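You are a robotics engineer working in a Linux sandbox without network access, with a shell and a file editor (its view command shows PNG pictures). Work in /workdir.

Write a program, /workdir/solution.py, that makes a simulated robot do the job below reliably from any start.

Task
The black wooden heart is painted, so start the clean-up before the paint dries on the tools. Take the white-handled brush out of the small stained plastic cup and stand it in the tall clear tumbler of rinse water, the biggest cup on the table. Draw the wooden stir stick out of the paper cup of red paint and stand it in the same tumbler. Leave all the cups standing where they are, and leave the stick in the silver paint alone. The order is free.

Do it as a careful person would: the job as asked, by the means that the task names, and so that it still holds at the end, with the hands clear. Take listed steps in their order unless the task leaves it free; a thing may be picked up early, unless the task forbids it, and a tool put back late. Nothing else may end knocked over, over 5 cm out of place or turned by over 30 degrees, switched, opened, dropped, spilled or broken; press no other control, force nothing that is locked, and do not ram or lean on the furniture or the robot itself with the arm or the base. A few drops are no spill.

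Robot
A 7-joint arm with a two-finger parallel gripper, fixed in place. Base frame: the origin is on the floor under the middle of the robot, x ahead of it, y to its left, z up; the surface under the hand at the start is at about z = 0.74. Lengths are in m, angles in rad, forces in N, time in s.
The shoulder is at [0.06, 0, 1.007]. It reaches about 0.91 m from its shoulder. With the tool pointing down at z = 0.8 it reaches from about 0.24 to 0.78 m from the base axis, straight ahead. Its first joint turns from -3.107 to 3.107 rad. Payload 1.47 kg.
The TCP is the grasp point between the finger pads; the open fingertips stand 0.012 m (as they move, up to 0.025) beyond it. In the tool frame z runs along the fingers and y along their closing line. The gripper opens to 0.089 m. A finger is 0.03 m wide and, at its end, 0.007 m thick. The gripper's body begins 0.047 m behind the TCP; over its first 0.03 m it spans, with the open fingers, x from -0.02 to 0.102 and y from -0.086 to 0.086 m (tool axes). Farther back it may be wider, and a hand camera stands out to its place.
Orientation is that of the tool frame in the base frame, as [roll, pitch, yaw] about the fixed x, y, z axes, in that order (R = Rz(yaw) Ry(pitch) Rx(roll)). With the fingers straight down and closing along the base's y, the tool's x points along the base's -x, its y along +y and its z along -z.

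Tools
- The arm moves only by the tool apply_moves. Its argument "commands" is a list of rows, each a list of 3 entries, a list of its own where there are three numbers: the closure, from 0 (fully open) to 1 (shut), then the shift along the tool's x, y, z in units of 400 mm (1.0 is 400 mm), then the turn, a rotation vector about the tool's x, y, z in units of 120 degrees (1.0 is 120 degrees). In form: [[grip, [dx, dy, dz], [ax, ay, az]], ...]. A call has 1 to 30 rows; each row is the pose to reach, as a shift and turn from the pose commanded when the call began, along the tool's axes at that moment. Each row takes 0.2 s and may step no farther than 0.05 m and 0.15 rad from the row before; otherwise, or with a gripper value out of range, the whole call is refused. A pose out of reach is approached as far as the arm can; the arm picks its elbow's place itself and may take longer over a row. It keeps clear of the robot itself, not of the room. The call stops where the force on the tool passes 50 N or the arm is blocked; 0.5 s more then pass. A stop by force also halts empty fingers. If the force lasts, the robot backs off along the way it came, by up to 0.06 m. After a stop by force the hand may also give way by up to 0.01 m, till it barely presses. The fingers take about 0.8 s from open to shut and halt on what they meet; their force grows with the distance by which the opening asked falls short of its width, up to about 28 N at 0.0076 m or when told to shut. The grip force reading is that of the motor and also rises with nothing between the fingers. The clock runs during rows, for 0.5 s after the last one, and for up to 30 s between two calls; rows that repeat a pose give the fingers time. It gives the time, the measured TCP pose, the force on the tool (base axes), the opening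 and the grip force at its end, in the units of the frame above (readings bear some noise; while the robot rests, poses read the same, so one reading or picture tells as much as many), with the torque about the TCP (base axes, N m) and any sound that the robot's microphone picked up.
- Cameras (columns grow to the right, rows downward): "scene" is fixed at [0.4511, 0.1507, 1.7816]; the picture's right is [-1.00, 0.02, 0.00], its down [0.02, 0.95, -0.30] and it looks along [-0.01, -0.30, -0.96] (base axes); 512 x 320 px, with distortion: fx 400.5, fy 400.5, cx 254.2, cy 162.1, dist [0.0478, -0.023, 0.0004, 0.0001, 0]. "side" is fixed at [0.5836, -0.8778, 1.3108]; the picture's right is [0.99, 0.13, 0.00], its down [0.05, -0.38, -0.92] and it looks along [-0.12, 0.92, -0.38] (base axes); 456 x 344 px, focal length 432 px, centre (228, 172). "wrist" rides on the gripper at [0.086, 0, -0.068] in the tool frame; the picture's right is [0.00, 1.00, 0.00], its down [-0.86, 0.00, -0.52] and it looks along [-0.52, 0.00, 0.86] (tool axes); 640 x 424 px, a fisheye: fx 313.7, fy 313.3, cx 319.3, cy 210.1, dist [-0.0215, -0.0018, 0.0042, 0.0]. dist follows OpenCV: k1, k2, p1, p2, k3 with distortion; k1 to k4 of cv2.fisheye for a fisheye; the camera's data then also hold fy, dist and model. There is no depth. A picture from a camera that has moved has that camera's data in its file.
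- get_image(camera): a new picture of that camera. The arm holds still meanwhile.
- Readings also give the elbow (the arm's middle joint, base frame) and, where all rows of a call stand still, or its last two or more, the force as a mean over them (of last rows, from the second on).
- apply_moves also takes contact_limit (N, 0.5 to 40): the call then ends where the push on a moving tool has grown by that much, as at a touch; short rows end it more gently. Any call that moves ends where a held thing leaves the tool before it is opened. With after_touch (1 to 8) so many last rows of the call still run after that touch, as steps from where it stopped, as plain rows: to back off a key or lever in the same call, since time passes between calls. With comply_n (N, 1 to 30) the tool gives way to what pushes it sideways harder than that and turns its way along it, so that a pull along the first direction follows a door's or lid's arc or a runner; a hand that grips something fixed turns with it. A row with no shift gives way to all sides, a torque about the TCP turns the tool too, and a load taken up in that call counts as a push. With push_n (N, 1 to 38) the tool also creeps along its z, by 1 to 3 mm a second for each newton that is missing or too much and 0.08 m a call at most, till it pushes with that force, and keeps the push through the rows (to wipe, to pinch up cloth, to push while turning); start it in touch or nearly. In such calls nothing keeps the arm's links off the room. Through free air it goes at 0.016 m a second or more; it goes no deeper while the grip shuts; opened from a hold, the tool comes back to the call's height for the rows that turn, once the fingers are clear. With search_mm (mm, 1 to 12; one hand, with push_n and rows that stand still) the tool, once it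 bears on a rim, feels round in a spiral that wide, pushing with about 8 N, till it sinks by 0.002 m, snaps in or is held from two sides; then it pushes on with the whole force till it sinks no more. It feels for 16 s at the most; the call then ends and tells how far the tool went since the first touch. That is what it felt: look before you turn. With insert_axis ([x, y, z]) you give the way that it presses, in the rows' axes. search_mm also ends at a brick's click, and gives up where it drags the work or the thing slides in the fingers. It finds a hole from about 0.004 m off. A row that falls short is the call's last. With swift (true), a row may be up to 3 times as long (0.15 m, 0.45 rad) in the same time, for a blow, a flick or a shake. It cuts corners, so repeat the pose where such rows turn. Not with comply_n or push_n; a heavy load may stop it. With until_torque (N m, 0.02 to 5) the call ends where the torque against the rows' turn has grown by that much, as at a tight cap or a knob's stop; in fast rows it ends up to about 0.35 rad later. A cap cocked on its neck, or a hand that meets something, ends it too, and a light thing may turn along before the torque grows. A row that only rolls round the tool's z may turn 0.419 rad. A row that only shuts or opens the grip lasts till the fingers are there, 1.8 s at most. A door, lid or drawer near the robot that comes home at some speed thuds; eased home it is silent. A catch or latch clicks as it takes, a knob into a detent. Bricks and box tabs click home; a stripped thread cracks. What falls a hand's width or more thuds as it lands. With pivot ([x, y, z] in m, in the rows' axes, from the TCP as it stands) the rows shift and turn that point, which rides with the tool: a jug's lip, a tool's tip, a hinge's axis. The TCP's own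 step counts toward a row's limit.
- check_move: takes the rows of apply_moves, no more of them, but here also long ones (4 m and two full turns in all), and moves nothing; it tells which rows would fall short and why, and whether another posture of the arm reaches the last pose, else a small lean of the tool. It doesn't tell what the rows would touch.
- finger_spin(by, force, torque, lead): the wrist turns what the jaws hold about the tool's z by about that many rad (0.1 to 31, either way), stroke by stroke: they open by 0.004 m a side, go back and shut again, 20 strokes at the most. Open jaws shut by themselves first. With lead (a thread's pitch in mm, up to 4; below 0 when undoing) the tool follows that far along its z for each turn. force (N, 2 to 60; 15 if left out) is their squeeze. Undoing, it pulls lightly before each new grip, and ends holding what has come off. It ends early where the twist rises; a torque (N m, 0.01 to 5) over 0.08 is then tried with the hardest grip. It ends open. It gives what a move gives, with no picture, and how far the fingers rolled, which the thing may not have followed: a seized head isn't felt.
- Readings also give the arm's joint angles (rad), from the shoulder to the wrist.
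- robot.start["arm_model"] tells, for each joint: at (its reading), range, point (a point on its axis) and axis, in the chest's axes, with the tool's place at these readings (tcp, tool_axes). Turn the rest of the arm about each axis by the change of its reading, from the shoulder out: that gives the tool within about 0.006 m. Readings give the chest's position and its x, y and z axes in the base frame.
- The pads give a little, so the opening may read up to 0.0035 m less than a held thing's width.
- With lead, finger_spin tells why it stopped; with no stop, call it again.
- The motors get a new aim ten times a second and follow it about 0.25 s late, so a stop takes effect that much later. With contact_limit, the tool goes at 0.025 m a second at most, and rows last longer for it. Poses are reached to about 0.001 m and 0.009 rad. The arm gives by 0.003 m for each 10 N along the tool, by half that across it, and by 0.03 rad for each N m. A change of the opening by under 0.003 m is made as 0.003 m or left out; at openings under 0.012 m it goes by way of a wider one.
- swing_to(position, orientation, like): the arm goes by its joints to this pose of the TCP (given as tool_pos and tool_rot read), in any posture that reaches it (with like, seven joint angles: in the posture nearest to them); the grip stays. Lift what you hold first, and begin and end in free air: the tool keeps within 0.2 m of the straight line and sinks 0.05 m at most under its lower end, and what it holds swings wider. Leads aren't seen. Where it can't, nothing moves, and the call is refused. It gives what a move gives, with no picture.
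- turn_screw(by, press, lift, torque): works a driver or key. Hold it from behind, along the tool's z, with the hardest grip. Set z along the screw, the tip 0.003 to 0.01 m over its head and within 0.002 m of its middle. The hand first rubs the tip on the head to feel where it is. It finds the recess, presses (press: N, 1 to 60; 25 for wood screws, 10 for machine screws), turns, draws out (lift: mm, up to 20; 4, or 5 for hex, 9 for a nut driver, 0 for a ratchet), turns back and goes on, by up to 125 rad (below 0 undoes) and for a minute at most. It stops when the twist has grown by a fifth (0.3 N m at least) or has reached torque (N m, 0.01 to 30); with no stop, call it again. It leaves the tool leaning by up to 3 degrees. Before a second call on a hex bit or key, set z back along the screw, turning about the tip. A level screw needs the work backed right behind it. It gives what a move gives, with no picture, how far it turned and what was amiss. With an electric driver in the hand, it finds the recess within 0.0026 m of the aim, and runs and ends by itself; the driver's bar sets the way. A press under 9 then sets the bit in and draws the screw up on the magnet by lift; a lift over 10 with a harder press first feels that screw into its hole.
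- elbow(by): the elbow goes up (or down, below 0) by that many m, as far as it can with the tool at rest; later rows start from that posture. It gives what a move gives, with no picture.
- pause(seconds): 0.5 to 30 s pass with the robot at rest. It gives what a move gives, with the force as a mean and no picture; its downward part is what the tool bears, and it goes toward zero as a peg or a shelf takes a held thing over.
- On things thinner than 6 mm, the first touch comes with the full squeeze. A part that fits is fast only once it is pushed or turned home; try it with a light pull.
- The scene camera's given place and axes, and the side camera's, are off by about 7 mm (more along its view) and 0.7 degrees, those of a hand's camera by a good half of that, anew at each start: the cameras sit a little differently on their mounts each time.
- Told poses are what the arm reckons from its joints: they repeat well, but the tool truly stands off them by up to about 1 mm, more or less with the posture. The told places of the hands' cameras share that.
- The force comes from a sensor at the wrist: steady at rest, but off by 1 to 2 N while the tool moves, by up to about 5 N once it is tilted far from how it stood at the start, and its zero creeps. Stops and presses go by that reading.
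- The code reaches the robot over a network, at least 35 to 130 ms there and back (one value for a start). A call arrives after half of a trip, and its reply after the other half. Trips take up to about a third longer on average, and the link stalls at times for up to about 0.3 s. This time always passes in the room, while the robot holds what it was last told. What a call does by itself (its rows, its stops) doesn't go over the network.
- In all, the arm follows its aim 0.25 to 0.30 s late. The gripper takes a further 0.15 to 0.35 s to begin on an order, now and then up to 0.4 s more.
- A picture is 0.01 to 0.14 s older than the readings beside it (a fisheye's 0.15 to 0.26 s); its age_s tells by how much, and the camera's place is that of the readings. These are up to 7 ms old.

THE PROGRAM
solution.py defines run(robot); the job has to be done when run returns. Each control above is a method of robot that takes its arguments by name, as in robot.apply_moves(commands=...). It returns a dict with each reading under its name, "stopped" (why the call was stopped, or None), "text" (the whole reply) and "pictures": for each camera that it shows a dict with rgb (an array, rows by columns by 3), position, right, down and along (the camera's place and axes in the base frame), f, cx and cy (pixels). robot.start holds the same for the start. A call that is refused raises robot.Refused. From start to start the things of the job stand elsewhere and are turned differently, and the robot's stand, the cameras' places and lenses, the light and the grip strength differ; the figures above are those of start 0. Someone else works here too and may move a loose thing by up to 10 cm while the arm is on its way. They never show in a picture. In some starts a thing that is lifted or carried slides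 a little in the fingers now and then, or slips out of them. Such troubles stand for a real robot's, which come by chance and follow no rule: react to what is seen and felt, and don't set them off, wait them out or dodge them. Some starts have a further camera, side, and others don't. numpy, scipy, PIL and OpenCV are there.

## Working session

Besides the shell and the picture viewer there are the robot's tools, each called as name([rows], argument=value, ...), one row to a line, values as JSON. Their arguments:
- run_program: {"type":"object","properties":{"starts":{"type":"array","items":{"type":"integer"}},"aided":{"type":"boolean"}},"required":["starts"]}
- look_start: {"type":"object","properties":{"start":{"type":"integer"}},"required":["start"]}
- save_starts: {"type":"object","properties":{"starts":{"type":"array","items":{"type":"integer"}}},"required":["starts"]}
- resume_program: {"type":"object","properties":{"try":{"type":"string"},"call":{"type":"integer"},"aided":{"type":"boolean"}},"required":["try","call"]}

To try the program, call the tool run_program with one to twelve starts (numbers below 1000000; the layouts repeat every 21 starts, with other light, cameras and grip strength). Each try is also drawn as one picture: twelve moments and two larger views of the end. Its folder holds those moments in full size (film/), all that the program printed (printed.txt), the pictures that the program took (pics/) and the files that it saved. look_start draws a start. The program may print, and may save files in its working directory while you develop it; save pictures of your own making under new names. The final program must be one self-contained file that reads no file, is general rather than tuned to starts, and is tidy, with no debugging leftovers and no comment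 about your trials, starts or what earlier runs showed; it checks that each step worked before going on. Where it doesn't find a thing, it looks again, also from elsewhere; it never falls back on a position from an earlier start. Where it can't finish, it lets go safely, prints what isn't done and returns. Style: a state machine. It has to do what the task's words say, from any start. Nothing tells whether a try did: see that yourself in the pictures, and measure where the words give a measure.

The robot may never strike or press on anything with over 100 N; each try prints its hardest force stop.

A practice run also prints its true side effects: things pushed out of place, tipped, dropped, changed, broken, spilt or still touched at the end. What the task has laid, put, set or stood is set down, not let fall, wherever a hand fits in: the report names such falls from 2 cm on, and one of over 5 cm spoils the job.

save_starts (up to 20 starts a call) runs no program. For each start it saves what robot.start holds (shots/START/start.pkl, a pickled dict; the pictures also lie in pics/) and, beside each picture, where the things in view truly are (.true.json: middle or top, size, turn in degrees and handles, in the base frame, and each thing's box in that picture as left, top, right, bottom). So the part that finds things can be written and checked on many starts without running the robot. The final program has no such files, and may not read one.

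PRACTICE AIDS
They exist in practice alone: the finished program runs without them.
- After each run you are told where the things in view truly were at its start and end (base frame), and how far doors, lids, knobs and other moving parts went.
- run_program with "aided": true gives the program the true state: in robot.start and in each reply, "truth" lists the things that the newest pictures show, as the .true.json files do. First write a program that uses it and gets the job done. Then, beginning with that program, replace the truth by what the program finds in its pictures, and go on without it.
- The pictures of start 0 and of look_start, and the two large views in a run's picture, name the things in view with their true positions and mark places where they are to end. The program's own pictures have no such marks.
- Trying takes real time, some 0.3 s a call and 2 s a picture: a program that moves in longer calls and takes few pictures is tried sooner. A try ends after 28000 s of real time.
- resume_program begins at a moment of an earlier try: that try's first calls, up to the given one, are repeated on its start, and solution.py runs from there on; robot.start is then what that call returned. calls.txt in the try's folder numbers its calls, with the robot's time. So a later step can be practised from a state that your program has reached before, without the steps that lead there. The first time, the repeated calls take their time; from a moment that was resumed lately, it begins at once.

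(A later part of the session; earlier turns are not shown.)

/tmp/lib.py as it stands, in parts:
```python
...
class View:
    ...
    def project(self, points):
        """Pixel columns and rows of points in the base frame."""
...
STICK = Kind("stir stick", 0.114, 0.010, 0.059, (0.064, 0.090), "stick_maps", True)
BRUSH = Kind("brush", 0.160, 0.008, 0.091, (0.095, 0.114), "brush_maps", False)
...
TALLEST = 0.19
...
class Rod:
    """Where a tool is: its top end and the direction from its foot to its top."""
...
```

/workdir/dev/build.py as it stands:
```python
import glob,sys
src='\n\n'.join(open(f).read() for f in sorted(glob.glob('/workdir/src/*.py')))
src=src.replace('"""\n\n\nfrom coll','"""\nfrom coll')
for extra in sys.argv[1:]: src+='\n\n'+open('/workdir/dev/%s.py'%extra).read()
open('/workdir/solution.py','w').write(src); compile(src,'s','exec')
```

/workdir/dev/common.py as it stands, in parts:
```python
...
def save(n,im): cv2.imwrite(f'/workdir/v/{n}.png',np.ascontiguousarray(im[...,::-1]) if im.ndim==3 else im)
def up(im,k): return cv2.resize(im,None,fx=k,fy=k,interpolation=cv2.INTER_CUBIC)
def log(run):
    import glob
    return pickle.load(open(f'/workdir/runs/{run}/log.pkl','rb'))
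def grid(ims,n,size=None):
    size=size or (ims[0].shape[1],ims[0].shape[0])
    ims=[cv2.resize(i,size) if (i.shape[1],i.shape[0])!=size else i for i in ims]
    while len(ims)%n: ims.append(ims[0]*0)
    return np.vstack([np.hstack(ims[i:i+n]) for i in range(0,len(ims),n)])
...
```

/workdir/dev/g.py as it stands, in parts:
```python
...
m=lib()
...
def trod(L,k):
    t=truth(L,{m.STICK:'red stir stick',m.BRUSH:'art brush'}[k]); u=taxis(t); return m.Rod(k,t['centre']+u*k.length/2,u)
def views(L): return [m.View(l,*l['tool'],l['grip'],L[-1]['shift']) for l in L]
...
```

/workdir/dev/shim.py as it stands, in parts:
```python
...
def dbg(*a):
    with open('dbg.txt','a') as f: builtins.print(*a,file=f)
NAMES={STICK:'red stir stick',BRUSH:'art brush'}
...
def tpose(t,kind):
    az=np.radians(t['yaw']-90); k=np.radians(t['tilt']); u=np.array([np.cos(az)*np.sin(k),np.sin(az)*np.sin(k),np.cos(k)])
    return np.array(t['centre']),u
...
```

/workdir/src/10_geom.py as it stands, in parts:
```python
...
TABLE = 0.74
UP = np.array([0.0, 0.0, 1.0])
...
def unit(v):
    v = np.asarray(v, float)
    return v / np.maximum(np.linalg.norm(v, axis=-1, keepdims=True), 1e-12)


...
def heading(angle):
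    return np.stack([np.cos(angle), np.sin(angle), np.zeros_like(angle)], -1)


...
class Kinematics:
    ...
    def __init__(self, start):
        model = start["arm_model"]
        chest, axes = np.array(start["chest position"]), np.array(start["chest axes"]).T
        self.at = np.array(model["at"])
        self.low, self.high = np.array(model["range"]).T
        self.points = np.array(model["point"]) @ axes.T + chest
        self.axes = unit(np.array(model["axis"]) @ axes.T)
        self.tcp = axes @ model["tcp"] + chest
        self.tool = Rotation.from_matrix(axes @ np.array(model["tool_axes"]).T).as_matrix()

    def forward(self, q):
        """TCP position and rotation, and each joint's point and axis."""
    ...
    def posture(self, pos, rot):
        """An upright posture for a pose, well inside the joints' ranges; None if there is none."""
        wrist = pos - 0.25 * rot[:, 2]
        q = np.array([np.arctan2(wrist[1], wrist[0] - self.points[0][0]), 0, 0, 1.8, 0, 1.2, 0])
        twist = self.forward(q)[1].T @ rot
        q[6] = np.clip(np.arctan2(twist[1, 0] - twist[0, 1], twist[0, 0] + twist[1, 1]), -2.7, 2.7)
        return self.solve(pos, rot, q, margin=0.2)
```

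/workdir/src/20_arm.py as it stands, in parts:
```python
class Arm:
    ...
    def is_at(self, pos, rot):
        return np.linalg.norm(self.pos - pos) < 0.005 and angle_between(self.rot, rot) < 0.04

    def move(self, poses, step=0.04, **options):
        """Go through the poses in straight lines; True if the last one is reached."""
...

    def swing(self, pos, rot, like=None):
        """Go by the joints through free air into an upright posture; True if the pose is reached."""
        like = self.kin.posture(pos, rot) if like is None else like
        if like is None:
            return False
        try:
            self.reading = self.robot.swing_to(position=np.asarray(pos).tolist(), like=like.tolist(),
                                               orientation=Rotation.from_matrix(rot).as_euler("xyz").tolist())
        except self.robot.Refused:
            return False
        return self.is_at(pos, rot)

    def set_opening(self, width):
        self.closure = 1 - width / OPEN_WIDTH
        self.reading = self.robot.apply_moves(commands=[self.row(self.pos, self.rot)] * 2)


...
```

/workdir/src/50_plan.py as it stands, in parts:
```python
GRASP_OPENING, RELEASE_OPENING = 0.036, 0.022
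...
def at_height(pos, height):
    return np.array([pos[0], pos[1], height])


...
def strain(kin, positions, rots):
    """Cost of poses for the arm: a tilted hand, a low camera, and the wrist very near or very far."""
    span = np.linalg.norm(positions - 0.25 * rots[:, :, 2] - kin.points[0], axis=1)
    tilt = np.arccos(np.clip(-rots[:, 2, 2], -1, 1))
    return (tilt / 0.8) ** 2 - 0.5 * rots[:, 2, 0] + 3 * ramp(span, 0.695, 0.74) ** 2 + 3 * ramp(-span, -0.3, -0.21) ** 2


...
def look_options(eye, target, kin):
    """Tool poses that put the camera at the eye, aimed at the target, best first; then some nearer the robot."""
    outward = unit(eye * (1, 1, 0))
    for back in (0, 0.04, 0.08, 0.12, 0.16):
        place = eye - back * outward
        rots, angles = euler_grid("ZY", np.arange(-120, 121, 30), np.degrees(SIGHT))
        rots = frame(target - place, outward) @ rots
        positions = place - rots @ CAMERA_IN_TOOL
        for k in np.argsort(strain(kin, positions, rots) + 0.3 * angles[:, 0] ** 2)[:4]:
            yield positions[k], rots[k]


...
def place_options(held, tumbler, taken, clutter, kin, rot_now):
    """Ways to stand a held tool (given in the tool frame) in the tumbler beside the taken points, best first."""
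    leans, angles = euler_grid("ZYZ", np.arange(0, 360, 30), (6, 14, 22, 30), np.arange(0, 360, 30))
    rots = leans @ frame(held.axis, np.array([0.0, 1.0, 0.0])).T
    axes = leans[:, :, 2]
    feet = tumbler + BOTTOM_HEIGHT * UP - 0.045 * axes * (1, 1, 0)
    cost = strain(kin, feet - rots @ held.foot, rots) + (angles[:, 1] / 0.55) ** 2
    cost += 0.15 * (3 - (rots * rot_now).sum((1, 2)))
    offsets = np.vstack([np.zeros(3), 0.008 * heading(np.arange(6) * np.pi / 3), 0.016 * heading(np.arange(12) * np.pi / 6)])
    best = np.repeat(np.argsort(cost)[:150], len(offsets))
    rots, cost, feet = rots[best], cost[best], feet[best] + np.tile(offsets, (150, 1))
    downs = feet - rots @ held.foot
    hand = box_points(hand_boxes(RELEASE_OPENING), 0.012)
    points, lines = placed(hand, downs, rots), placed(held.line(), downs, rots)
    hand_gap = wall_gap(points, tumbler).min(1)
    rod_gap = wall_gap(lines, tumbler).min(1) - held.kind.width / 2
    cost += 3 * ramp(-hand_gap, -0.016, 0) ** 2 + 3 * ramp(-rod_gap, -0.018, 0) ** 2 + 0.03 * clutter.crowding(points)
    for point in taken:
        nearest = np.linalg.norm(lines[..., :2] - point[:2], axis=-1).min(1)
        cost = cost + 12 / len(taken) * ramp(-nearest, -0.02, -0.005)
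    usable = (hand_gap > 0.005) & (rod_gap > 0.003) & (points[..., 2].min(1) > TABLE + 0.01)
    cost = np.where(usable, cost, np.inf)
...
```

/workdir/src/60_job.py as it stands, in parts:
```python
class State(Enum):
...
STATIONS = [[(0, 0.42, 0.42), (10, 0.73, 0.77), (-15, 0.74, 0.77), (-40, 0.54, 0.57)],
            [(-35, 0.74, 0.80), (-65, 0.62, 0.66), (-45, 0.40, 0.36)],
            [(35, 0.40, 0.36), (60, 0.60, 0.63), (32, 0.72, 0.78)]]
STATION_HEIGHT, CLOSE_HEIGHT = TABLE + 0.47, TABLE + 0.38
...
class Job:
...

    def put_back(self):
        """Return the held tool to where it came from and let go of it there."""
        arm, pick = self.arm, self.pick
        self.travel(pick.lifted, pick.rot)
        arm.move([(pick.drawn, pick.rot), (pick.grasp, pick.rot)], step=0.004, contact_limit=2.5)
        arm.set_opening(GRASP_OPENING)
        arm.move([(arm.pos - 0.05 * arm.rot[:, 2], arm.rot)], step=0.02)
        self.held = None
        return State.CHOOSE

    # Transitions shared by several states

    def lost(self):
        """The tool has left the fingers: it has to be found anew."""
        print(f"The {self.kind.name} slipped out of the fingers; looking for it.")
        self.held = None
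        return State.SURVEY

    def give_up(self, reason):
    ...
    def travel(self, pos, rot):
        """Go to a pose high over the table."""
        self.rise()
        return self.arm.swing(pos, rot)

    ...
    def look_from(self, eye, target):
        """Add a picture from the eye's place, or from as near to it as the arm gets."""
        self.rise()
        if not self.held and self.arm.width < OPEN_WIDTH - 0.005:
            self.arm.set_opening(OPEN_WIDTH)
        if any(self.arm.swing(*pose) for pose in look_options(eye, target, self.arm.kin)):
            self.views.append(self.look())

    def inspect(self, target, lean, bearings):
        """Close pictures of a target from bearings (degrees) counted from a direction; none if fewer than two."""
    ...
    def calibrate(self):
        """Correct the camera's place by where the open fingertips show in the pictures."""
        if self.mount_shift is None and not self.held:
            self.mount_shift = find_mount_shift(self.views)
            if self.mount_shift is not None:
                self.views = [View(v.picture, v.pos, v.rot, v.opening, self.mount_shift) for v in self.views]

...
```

View /workdir/v/a.png

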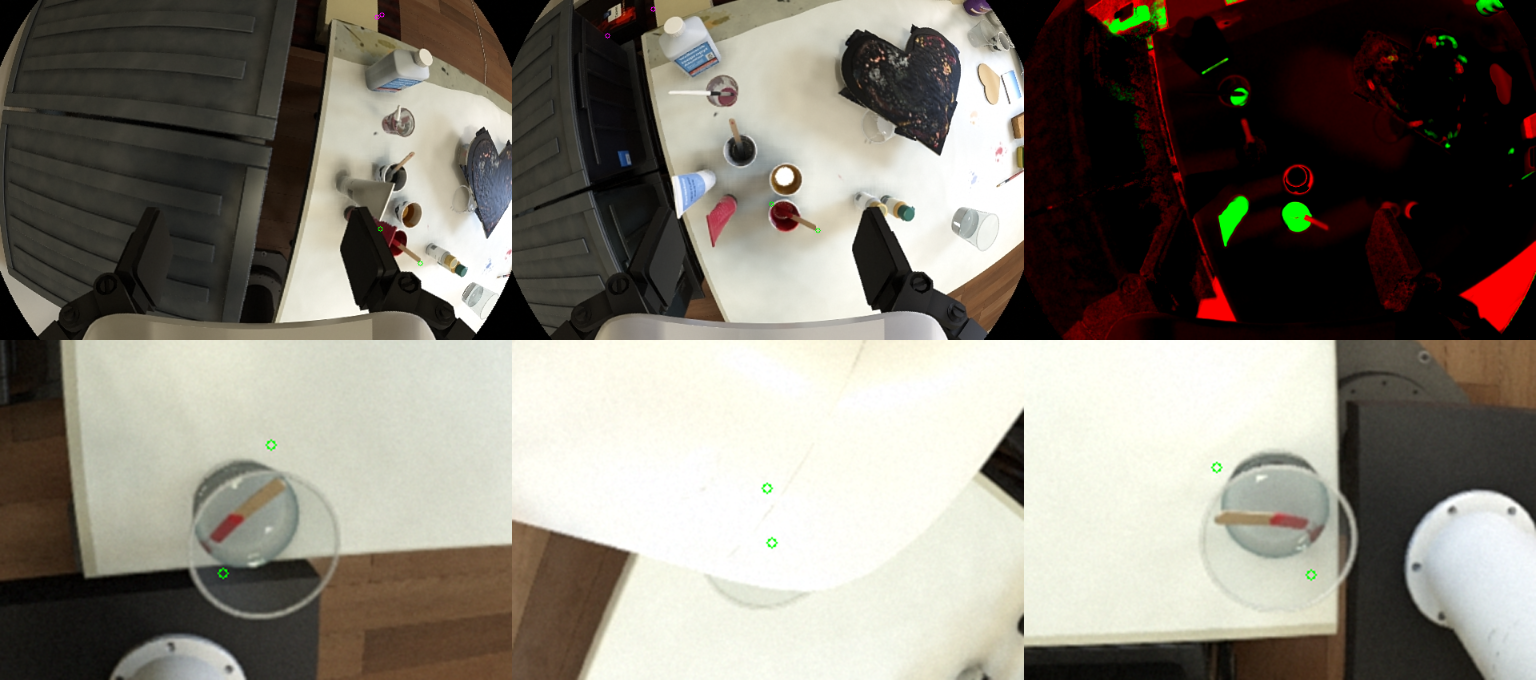

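```bash
cd /workdir && python3 - <<'EOF'
p='src/10_geom.py'; s=open(p).read()
s=s.replace('''        self.low, self.high = np.array(model["range"]).T
''','''        self.low, self.high = np.array(model["range"]).T
        self.low[3] = 0.52  # a bent elbow keeps some reach in hand
''')
open(p,'w').write(s)

p='src/50_plan.py'; s=open(p).read()
s=s.replace('''    """Tool poses that put the camera at the eye, aimed at the target, best first; then some nearer the robot."""
    outward = unit(eye * (1, 1, 0))
    for back in (0, 0.04, 0.08, 0.12, 0.16):
        place = eye - back * outward
''','''    """Tool poses that put the camera at the eye, or as near as the arm allows, aimed at the target; best first."""
    outward, distance = unit(eye * (1, 1, 0)), np.hypot(*eye[:2])
    for radius in np.linspace(max(distance, 0.3), np.clip(distance, 0.42, 0.72), 6):
        place = radius * outward + eye[2] * UP
''')
s=s.replace('''    cost = strain(kin, feet - rots @ held.foot, rots) + (angles[:, 1] / 0.55) ** 2
''','''    downs = feet - rots @ held.foot
    cost = np.maximum(strain(kin, downs, rots), strain(kin, downs + TALLEST * UP, rots)) + (angles[:, 1] / 0.55) ** 2
''').replace('''    rots, cost, feet = rots[best], cost[best], feet[best] + np.tile(offsets, (150, 1))
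    downs = feet - rots @ held.foot
''','''    rots, cost, downs = rots[best], cost[best], downs[best] + np.tile(offsets, (150, 1))
''')
open(p,'w').write(s)

p='src/20_arm.py'; s=open(p).read()
a=s.index('    def swing'); b=s.index('    def set_opening')
s=s[:a]+'''    def swing(self, pos, rot, like):
        """Go by the joints through free air, into the posture nearest to the given one."""
        try:
            self.reading = self.robot.swing_to(position=pos.tolist(), like=like.tolist(),
                                               orientation=Rotation.from_matrix(rot).as_euler("xyz").tolist())
        except self.robot.Refused:
            return False
        return self.is_at(pos, rot)

    def travel(self, pos, rot):
        """Swing to a pose in an upright posture, by way of one halfway if need be; True if it is reached."""
        like = self.kin.posture(pos, rot)
        if like is None:
            return False
        if self.swing(pos, rot, like):
            return True
        halfway = (self.joints + like) / 2
        via, via_rot, _, _ = self.kin.forward(halfway)
        via[2] = max(via[2], pos[2], self.pos[2])
        return np.abs(like - halfway).max() > 0.7 and self.swing(via, via_rot, halfway) and self.swing(pos, rot, like)

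'''+s[b:]
open(p,'w').write(s)

p='src/60_job.py'; s=open(p).read()
s=s.replace("return self.arm.swing(pos, rot)","return self.arm.travel(pos, rot)").replace("self.arm.swing(*pose)","self.arm.travel(*pose)")
a=s.index('    def put_back'); b=s.index('    # Transitions')
s=s[:a]+'''    def put_back(self):
        """Return the held tool to where it came from, or else set it down right here, and let go."""
        arm, pick = self.arm, self.pick
        if self.travel(pick.lifted, pick.rot) and arm.move([(pick.drawn, pick.rot)], step=0.02):
            arm.move([(pick.grasp, pick.rot)], step=0.003, contact_limit=2.5)
        else:
            arm.move([(at_height(arm.pos, TABLE), arm.rot)], step=0.003, contact_limit=2.5)
        arm.set_opening(GRASP_OPENING)
        arm.move([(arm.pos - 0.05 * arm.rot[:, 2], arm.rot)], step=0.02)
        self.held = None
        return State.CHOOSE

'''+s[b:]
open(p,'w').write(s)
EOF
cat > dev/drop_collect.py <<'EOF'
def HOOK(s,n,spy):
    a=s.arm; rng=np.random.default_rng(int(spy.start['joint angles'][0]*1000)%997+len(s.todo))
    if n=='survey':
        s.tag='first'
        for bearing,distance,aim in STATIONS[0]:
            o=heading(np.radians(bearing)); s.look_from(distance*o+STATION_HEIGHT*UP,aim*o+TABLE*UP)
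        s.calibrate(); s.tumbler=at_height(spy.T['rinse cup']['centre'],TABLE)
        for k in s.todo:
            c,u=tpose(spy.T[NAMES[k]],k); s.rods[k]=Rod(k,c+u*k.length/2,u)
        return State.APPROACH
    if n=='carry':
        f=rng.uniform(0.2,0.8); p=at_height(a.pos+(s.tumbler-a.pos)*f,a.pos[2])
        a.move([(p,a.rot)]); a.set_opening(0.03); spy.pause(seconds=1.5); s.held=None
        if len(s.todo)==2: s.todo.pop(0); return State.APPROACH
        s.tag='second'
        for bearing,distance,aim in STATIONS[0]+STATIONS[1]:
            o=heading(np.radians(bearing)); s.look_from(distance*o+STATION_HEIGHT*UP,aim*o+TABLE*UP)
        for k in (STICK,BRUSH):
            s.tag=k.name; c,u=tpose(spy.T[NAMES[k]],k); dbg(spy.T[NAMES[k]])
            if c[2]>0.7: s.inspect(c,u,(110,-110))
        return State.FINISHED
EOF
python3 dev/build.py shim drop_collect
```

```text
(no output)
```

run_program(starts=[21,22,24,26,28,31,35,38], aided=true)

```text
start 21: the program ran to its end; ended at 85 s after 70 calls; force stops 0; side effects: none; picture: runs/009_start21/film.png
truly, at the start (base frame, m): art brush middle [0.822, -0.067, 0.814], turned 179.0 degrees; rinse cup middle [0.346, -0.113, 0.795], turned -153.0 degrees; red stir stick middle [0.577, -0.154, 0.791], turned -20.0 degrees; gold paint flip lid middle [0.532, -0.354, 0.836], turned to -0.0 degrees (shut 0.0, open 150.0); gold paint cap middle [0.532, -0.354, 0.824], turned -1.0 degrees; pearl paint flip lid middle [0.557, -0.298, 0.836], turned to -0.0 degrees (shut 0.0, open 150.0); pearl paint cap middle [0.557, -0.298, 0.824], turned -5.0 degrees
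truly, at the end (base frame, m): art brush middle [0.529, -0.177, 0.744], turned -148.0 degrees; rinse cup middle [0.346, -0.113, 0.795], turned -153.0 degrees; red stir stick middle [0.403, -0.222, 0.741], turned -21.0 degrees; pearl paint flip lid middle [0.557, -0.298, 0.836], turned to -0.0 degrees (shut 0.0, open 150.0); red paint tube middle [0.623, -0.04, 0.83], turned 173.0 degrees; pearl paint cap middle [0.557, -0.298, 0.824], turned -5.0 degrees; red paint cup middle [0.584, -0.138, 0.768], turned -4.0 degrees; texture paste tube middle [0.68, -0.011, 0.837], turned 169.0 degrees; gold paint cup middle [0.647, -0.158, 0.768], turned -10.0 degrees; gold paint flip lid middle [0.532, -0.354, 0.836], turned to -0.0 degrees (shut 0.0, open 150.0); gold paint cap middle [0.532, -0.354, 0.824], turned -1.0 degrees; pearl paint bottle middle [0.557, -0.298, 0.784], turned -5.0 degrees; silver stir stick middle [0.732, -0.096, 0.791], turned 87.0 degrees; tube cap middle [0.623, -0.04, 0.751], turned 173.0 degrees; silver paint cup middle [0.714, -0.095, 0.768], turned -14.0 degrees; gold paint bottle middle [0.532, -0.354, 0.784], turned -1.0 degrees
truly, parts that move: gold paint flip lid turns from 0 (shut) to 150 (open) degrees: -0 at the start, -0 to -0 on the way, -0 at the end; pearl paint flip lid turns from 0 (shut) to 150 (open) degrees: -0 at the start, -0 to -0 on the way, -0 at the end
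NOT DONE: the stir stick is not seen standing in the tumbler.
NOT DONE: the brush is not seen standing in the tumbler.

start 22: the program ran to its end; ended at 101 s after 81 calls; force stops 0; side effects: red stick was dropped, not set down; picture: runs/009_start22/film.png
truly, at the start (base frame, m): art brush middle [0.822, -0.117, 0.814], turned 179.0 degrees; rinse cup middle [0.309, -0.179, 0.795], turned -164.0 degrees; red stir stick middle [0.577, -0.204, 0.791], turned -20.0 degrees; gold paint flip lid middle [0.532, -0.404, 0.836], turned to -0.0 degrees (shut 0.0, open 150.0); pearl paint flip lid middle [0.557, -0.348, 0.836], turned to -0.0 degrees (shut 0.0, open 150.0); gold paint cap middle [0.532, -0.404, 0.824], turned -1.0 degrees; pearl paint cap middle [0.557, -0.348, 0.824], turned -5.0 degrees
truly, at the end (base frame, m): art brush middle [0.553, -0.244, 0.744], turned -164.0 degrees; rinse cup middle [0.309, -0.179, 0.795], turned -164.0 degrees; red stir stick middle [0.42, -0.262, 0.741], turned -28.0 degrees; pearl paint flip lid middle [0.557, -0.348, 0.836], turned to -0.0 degrees (shut 0.0, open 150.0); pearl paint cap middle [0.557, -0.348, 0.824], turned -5.0 degrees; red paint tube middle [0.623, -0.09, 0.83], turned 173.0 degrees; gold paint flip lid middle [0.532, -0.404, 0.836], turned to -0.0 degrees (shut 0.0, open 150.0); red paint cup middle [0.583, -0.185, 0.768], turned 3.0 degrees; gold paint cap middle [0.532, -0.404, 0.824], turned -1.0 degrees; gold paint cup middle [0.647, -0.208, 0.768], turned -10.0 degrees; texture paste tube middle [0.68, -0.061, 0.837], turned 169.0 degrees; pearl paint bottle middle [0.557, -0.348, 0.784], turned -5.0 degrees; silver stir stick middle [0.732, -0.146, 0.791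], turned 87.0 degrees; silver paint cup middle [0.714, -0.145, 0.768], turned -14.0 degrees; gold paint bottle middle [0.532, -0.404, 0.784], turned -1.0 degrees; tube cap middle [0.623, -0.09, 0.751], turned 173.0 degrees
truly, parts that move: gold paint flip lid turns from 0 (shut) to 150 (open) degrees: -0 at the start, -0 to -0 on the way, -0 at the end; pearl paint flip lid turns from 0 (shut) to 150 (open) degrees: -0 at the start, -0 to -0 on the way, -0 at the end
NOT DONE: the stir stick is not seen standing in the tumbler.
NOT DONE: the brush is not seen standing in the tumbler.

start 24: the program ran to its end; ended at 95 s after 70 calls; force stops 0; side effects: white brush was dropped, not set down; red stick was dropped, not set down; picture: runs/009_start24/film.png
truly, at the start (base frame, m): art brush middle [0.822, -0.067, 0.814], turned 179.0 degrees; rinse cup middle [0.315, -0.122, 0.795], turned -78.0 degrees; red stir stick middle [0.577, -0.154, 0.791], turned -20.0 degrees; gold paint flip lid middle [0.532, -0.354, 0.836], turned to -0.0 degrees (shut 0.0, open 150.0); gold paint cap middle [0.532, -0.354, 0.824], turned -1.0 degrees; pearl paint flip lid middle [0.557, -0.298, 0.836], turned to -0.0 degrees (shut 0.0, open 150.0); pearl paint cap middle [0.557, -0.298, 0.824], turned -5.0 degrees; gold paint bottle middle [0.532, -0.354, 0.784], turned -1.0 degrees; pearl paint bottle middle [0.557, -0.298, 0.784], turned -5.0 degrees
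truly, at the end (base frame, m): art brush middle [0.633, -0.157, 0.8], turned 11.0 degrees; rinse cup middle [0.315, -0.122, 0.795], turned -78.0 degrees; red stir stick middle [0.408, -0.214, 0.741], turned -33.0 degrees; red paint tube middle [0.623, -0.04, 0.83], turned 173.0 degrees; texture paste tube middle [0.68, -0.011, 0.837], turned 169.0 degrees; silver stir stick middle [0.732, -0.096, 0.791], turned 87.0 degrees; gold paint cup middle [0.647, -0.158, 0.768], turned -10.0 degrees; red paint cup middle [0.582, -0.137, 0.768], turned -2.0 degrees; silver paint cup middle [0.714, -0.095, 0.768], turned -14.0 degrees; pearl paint flip lid middle [0.557, -0.298, 0.836], turned to -0.0 degrees (shut 0.0, open 150.0); pearl paint cap middle [0.557, -0.298, 0.824], turned -5.0 degrees; tube cap middle [0.623, -0.04, 0.751], turned 173.0 degrees; tube cap middle [0.68, -0.011, 0.754], turned 169.0 degrees; alcohol bottle cap middle [0.913, -0.06, 0.902], turned -77.0 degrees; stained cup middle [0.822, -0.092, 0.771], turned -21.0 degrees; pearl paint bottle middle [0.557, -0.298, 0.784], turned -5.0 degrees
truly, parts that move: gold paint flip lid turns from 0 (shut) to 150 (open) degrees: -0 at the start, -0 to -0 on the way, -0 at the end; pearl paint flip lid turns from 0 (shut) to 150 (open) degrees: -0 at the start, -0 to -0 on the way, -0 at the end
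NOT DONE: the stir stick is not seen standing in the tumbler.
NOT DONE: the brush is not seen standing in the tumbler.

start 26: the program ran to its end; ended at 79 s after 59 calls; force stops 0; side effects: silver stick was pushed out of place; white brush was dropped, not set down; red stick was dropped, not set down; picture: runs/009_start26/film.png
truly, at the start (base frame, m): art brush middle [0.872, -0.067, 0.814], turned 179.0 degrees; rinse cup middle [0.383, -0.243, 0.795], turned 125.0 degrees; red stir stick middle [0.627, -0.154, 0.791], turned -20.0 degrees; red paint tube middle [0.673, -0.04, 0.83], turned 173.0 degrees; red paint cup middle [0.635, -0.139, 0.768], turned -6.0 degrees; pearl paint flip lid middle [0.607, -0.298, 0.836], turned to -0.0 degrees (shut 0.0, open 150.0); pearl paint cap middle [0.607, -0.298, 0.824], turned -5.0 degrees; texture paste tube middle [0.73, -0.011, 0.837], turned 169.0 degrees; tube cap middle [0.673, -0.04, 0.751], turned 173.0 degrees; gold paint flip lid middle [0.582, -0.354, 0.836], turned to -0.0 degrees (shut 0.0, open 150.0); gold paint cap middle [0.582, -0.354, 0.824], turned -1.0 degrees; pearl paint bottle middle [0.607, -0.298, 0.784], turned -5.0 degrees; gold paint cup middle [0.697, -0.158, 0.768], turned -10.0 degrees
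truly, at the end (base frame, m): art brush middle [0.747, -0.118, 0.813], turned -162.0 degrees; rinse cup middle [0.383, -0.243, 0.795], turned 125.0 degrees; red stir stick middle [0.466, -0.287, 0.745], turned 159.0 degrees; texture paste tube middle [0.73, -0.011, 0.837], turned 169.0 degrees; red paint tube middle [0.673, -0.04, 0.83], turned 173.0 degrees; silver stir stick middle [0.767, -0.077, 0.792], turned 4.0 degrees; alcohol bottle cap middle [0.963, -0.06, 0.902], turned -77.0 degrees; silver paint cup middle [0.764, -0.095, 0.768], turned -14.0 degrees; gold paint cup middle [0.697, -0.158, 0.768], turned -10.0 degrees; red paint cup middle [0.635, -0.138, 0.768], turned -4.0 degrees; stained cup middle [0.872, -0.093, 0.771], turned -21.0 degrees; tube cap middle [0.73, -0.011, 0.754], turned 169.0 degrees; tube cap middle [0.673, -0.04, 0.751], turned 173.0 degrees; pearl paint flip lid middle [0.607, -0.298, 0.836], turned to -0.0 degrees (shut 0.0, open 150.0); pearl paint cap middle [0.607, -0.298, 0.824], turned -5.0 degrees; alcohol bottle middle [0.963, -0.06, 0.823], turned -77.0 degrees
truly, parts that move: pearl paint flip lid turns from 0 (shut) to 150 (open) degrees: -0 at the start, -0 to -0 on the way, -0 at the end; gold paint flip lid turns from 0 (shut) to 150 (open) degrees: -0 at the start, -0 to -0 on the way, -0 at the end
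NOT DONE: the stir stick is not seen standing in the tumbler.
NOT DONE: the brush is not seen standing in the tumbler.

start 28: the program ran to its end; ended at 92 s after 70 calls; force stops 0; side effects: red stick was dropped, not set down; picture: runs/009_start28/film.png
truly, at the start (base frame, m): art brush middle [0.822, -0.067, 0.814], turned 179.0 degrees; rinse cup middle [0.374, -0.069, 0.795], turned 3.0 degrees; red stir stick middle [0.577, -0.154, 0.791], turned -20.0 degrees; tote lid middle [0.525, 0.445, 0.886], turned -90.0 degrees; red paint tube middle [0.623, -0.04, 0.83], turned 173.0 degrees
truly, at the end (base frame, m): art brush middle [0.52, -0.004, 0.744], turned 146.0 degrees; rinse cup middle [0.374, -0.069, 0.795], turned 3.0 degrees; red stir stick middle [0.453, -0.209, 0.741], turned -16.0 degrees; red paint tube middle [0.623, -0.04, 0.83], turned 173.0 degrees; red paint cup middle [0.584, -0.134, 0.768], turned 1.0 degrees; texture paste tube middle [0.68, -0.011, 0.837], turned 169.0 degrees; tube cap middle [0.623, -0.04, 0.751], turned 173.0 degrees; pearl paint flip lid middle [0.557, -0.298, 0.836], turned to -0.0 degrees (shut 0.0, open 150.0); pearl paint cap middle [0.557, -0.298, 0.824], turned -5.0 degrees; gold paint cup middle [0.647, -0.158, 0.768], turned -10.0 degrees; tube cap middle [0.68, -0.011, 0.754], turned 169.0 degrees; pearl paint bottle middle [0.557, -0.298, 0.784], turned -5.0 degrees; gold paint flip lid middle [0.532, -0.354, 0.836], turned to -0.0 degrees (shut 0.0, open 150.0); silver stir stick middle [0.732, -0.096, 0.791], turned 87.0 degrees; silver paint cup middle [0.714, -0.095, 0.768], turned -14.0 degrees; gold paint cap middle [0.532, -0.354, 0.824], turned -1.0 degrees
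truly, parts that move: pearl paint flip lid turns from 0 (shut) to 150 (open) degrees: -0 at the start, -0 to -0 on the way, -0 at the end; gold paint flip lid turns from 0 (shut) to 150 (open) degrees: -0 at the start, -0 to -0 on the way, -0 at the end
NOT DONE: the stir stick is not seen standing in the tumbler.
NOT DONE: the brush is not seen standing in the tumbler.

start 31: the program ran to its end; ended at 74 s after 59 calls; force stops 0; side effects: red stick was dropped, not set down; white brush was dropped, not set down; picture: runs/009_start31/film.png
truly, at the start (base frame, m): art brush middle [0.872, -0.067, 0.814], turned 179.0 degrees; rinse cup middle [0.48, -0.072, 0.795], turned -118.0 degrees; red stir stick middle [0.627, -0.154, 0.791], turned -20.0 degrees
truly, at the end (base frame, m): art brush middle [0.729, -0.151, 0.744], turned -171.0 degrees; rinse cup middle [0.48, -0.072, 0.795], turned -118.0 degrees; red stir stick middle [0.489, -0.188, 0.741], turned -20.0 degrees; texture paste tube middle [0.73, -0.011, 0.837], turned 169.0 degrees; red paint tube middle [0.673, -0.04, 0.83], turned 173.0 degrees; silver stir stick middle [0.782, -0.096, 0.791], turned 87.0 degrees; gold paint cup middle [0.697, -0.158, 0.768], turned -10.0 degrees; pearl paint flip lid middle [0.607, -0.298, 0.836], turned to -0.0 degrees (shut 0.0, open 150.0); silver paint cup middle [0.764, -0.095, 0.768], turned -14.0 degrees; alcohol bottle cap middle [0.963, -0.06, 0.902], turned -77.0 degrees; pearl paint cap middle [0.607, -0.298, 0.824], turned -5.0 degrees; red paint cup middle [0.634, -0.137, 0.768], turned -3.0 degrees; stained cup middle [0.872, -0.093, 0.771], turned -21.0 degrees; tube cap middle [0.673, -0.04, 0.751], turned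 173.0 degrees; tube cap middle [0.73, -0.011, 0.754], turned 169.0 degrees; pearl paint bottle middle [0.607, -0.298, 0.784], turned -5.0 degrees
truly, parts that move: pearl paint flip lid turns from 0 (shut) to 150 (open) degrees: -0 at the start, -0 to -0 on the way, -0 at the end; gold paint flip lid turns from 0 (shut) to 150 (open) degrees: -0 at the start, -0 to -0 on the way, -0 at the end
NOT DONE: the stir stick is not seen standing in the tumbler.
NOT DONE: the brush is not seen standing in the tumbler.

start 35: the program ran to its end; ended at 78 s after 59 calls; force stops 0; side effects: none; picture: runs/009_start35/film.png
truly, at the start (base frame, m): art brush middle [0.872, -0.067, 0.814], turned 179.0 degrees; rinse cup middle [0.427, -0.066, 0.795], turned 24.0 degrees; red stir stick middle [0.627, -0.154, 0.791], turned -20.0 degrees; red paint tube middle [0.673, -0.04, 0.83], turned 173.0 degrees; pearl paint flip lid middle [0.607, -0.298, 0.836], turned to -0.0 degrees (shut 0.0, open 150.0); pearl paint cap middle [0.607, -0.298, 0.824], turned -5.0 degrees; red paint cup middle [0.635, -0.139, 0.768], turned -6.0 degrees; gold paint flip lid middle [0.582, -0.354, 0.836], turned to -0.0 degrees (shut 0.0, open 150.0); gold paint cap middle [0.582, -0.354, 0.824], turned -1.0 degrees
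truly, at the end (base frame, m): art brush middle [0.58, -0.174, 0.744], turned -168.0 degrees; rinse cup middle [0.427, -0.066, 0.795], turned 24.0 degrees; red stir stick middle [0.458, -0.183, 0.741], turned -22.0 degrees; pearl paint flip lid middle [0.607, -0.298, 0.836], turned to -0.0 degrees (shut 0.0, open 150.0); pearl paint cap middle [0.607, -0.298, 0.824], turned -5.0 degrees; red paint tube middle [0.673, -0.04, 0.83], turned 173.0 degrees; gold paint flip lid middle [0.582, -0.354, 0.836], turned to -0.0 degrees (shut 0.0, open 150.0); red paint cup middle [0.632, -0.137, 0.768], turned 3.0 degrees; gold paint cap middle [0.582, -0.354, 0.824], turned -1.0 degrees; gold paint cup middle [0.697, -0.158, 0.768], turned -10.0 degrees; pearl paint bottle middle [0.607, -0.298, 0.784], turned -5.0 degrees; texture paste tube middle [0.73, -0.011, 0.837], turned 169.0 degrees; silver stir stick middle [0.782, -0.096, 0.791], turned 87.0 degrees; gold paint bottle middle [0.582, -0.354, 0.784], turned -1.0 degrees; tube cap middle [0.673, -0.04, 0.751], turned 173.0 degrees; silver paint cup middle [0.764, -0.095, 0.768], turned -14.0 degrees
truly, parts that move: pearl paint flip lid turns from 0 (shut) to 150 (open) degrees: -0 at the start, -0 to -0 on the way, -0 at the end; gold paint flip lid turns from 0 (shut) to 150 (open) degrees: -0 at the start, -0 to -0 on the way, -0 at the end
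NOT DONE: the stir stick is not seen standing in the tumbler.
NOT DONE: the brush is not seen standing in the tumbler.

start 38: the program ran to its end; ended at 83 s after 70 calls; force stops 0; side effects: red stick was dropped, not set down; picture: runs/009_start38/film.png
truly, at the start (base frame, m): art brush middle [0.822, -0.117, 0.814], turned 179.0 degrees; rinse cup middle [0.408, -0.625, 0.795], turned -163.0 degrees; red stir stick middle [0.577, -0.204, 0.791], turned -20.0 degrees; pearl paint flip lid middle [0.557, -0.348, 0.836], turned to -0.0 degrees (shut 0.0, open 150.0); pearl paint cap middle [0.557, -0.348, 0.824], turned -5.0 degrees; gold paint flip lid middle [0.532, -0.404, 0.836], turned to -0.0 degrees (shut 0.0, open 150.0); gold paint cap middle [0.532, -0.404, 0.824], turned -1.0 degrees; pearl paint bottle middle [0.557, -0.348, 0.784], turned -5.0 degrees; red paint tube middle [0.623, -0.09, 0.83], turned 173.0 degrees; red paint cup middle [0.585, -0.189, 0.768], turned -6.0 degrees; gold paint bottle middle [0.532, -0.404, 0.784], turned -1.0 degrees; texture paste tube middle [0.68, -0.061, 0.837], turned 169.0 degrees; gold paint cup middle [0.647, -0.208, 0.768], turned -10.0 degrees
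truly, at the end (base frame, m): art brush middle [0.793, -0.219, 0.744], turned 101.0 degrees; rinse cup middle [0.408, -0.625, 0.795], turned -163.0 degrees; red stir stick middle [0.408, -0.503, 0.741], turned -69.0 degrees; texture paste tube middle [0.68, -0.061, 0.837], turned 169.0 degrees; red paint tube middle [0.623, -0.09, 0.83], turned 173.0 degrees; silver stir stick middle [0.732, -0.146, 0.791], turned 87.0 degrees; alcohol bottle cap middle [0.913, -0.11, 0.902], turned -77.0 degrees; silver paint cup middle [0.714, -0.145, 0.768], turned -14.0 degrees; gold paint cup middle [0.647, -0.208, 0.768], turned -10.0 degrees; stained cup middle [0.822, -0.143, 0.771], turned -21.0 degrees; red paint cup middle [0.585, -0.188, 0.768], turned -5.0 degrees; pearl paint flip lid middle [0.557, -0.348, 0.836], turned to -0.0 degrees (shut 0.0, open 150.0); tube cap middle [0.68, -0.061, 0.754], turned 169.0 degrees; tube cap middle [0.623, -0.09, 0.751], turned 173.0 degrees; pearl paint cap middle [0.557, -0.348, 0.824], turned -5.0 degrees; alcohol bottle middle [0.913, -0.11, 0.823], turned -77.0 degrees
truly, parts that move: pearl paint flip lid turns from 0 (shut) to 150 (open) degrees: -0 at the start, -0 to -0 on the way, -0 at the end; gold paint flip lid turns from 0 (shut) to 150 (open) degrees: -0 at the start, -0 to -0 on the way, -0 at the end
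NOT DONE: the stir stick is not seen standing in the tumbler.
NOT DONE: the brush is not seen standing in the tumbler.
```

```bash
cd /workdir/dev && cat > h.py <<'EOF'
from g import *
ims=[]
for s in (21,22,24,26,28,31,35,38):
    L=log('009_start%d'%s); V=views(L)
    for k in (m.BRUSH,m.STICK):
        v=[v for v,l in zip(V,L) if l['tag']==k.name][0]; t=trod(L,k)
        x,y=[int(a) for a in v.project(t.middle)]; im=np.pad(v.picture['rgb'],((200,200),(200,200),(0,0)))
        if k is m.BRUSH or s in (21,24,26,38): ims.append(up(im[y+100:y+300,x+100:x+300],1.9))
save('a',grid(ims,4))
EOF
python3 h.py
```

```text
(no output)
```

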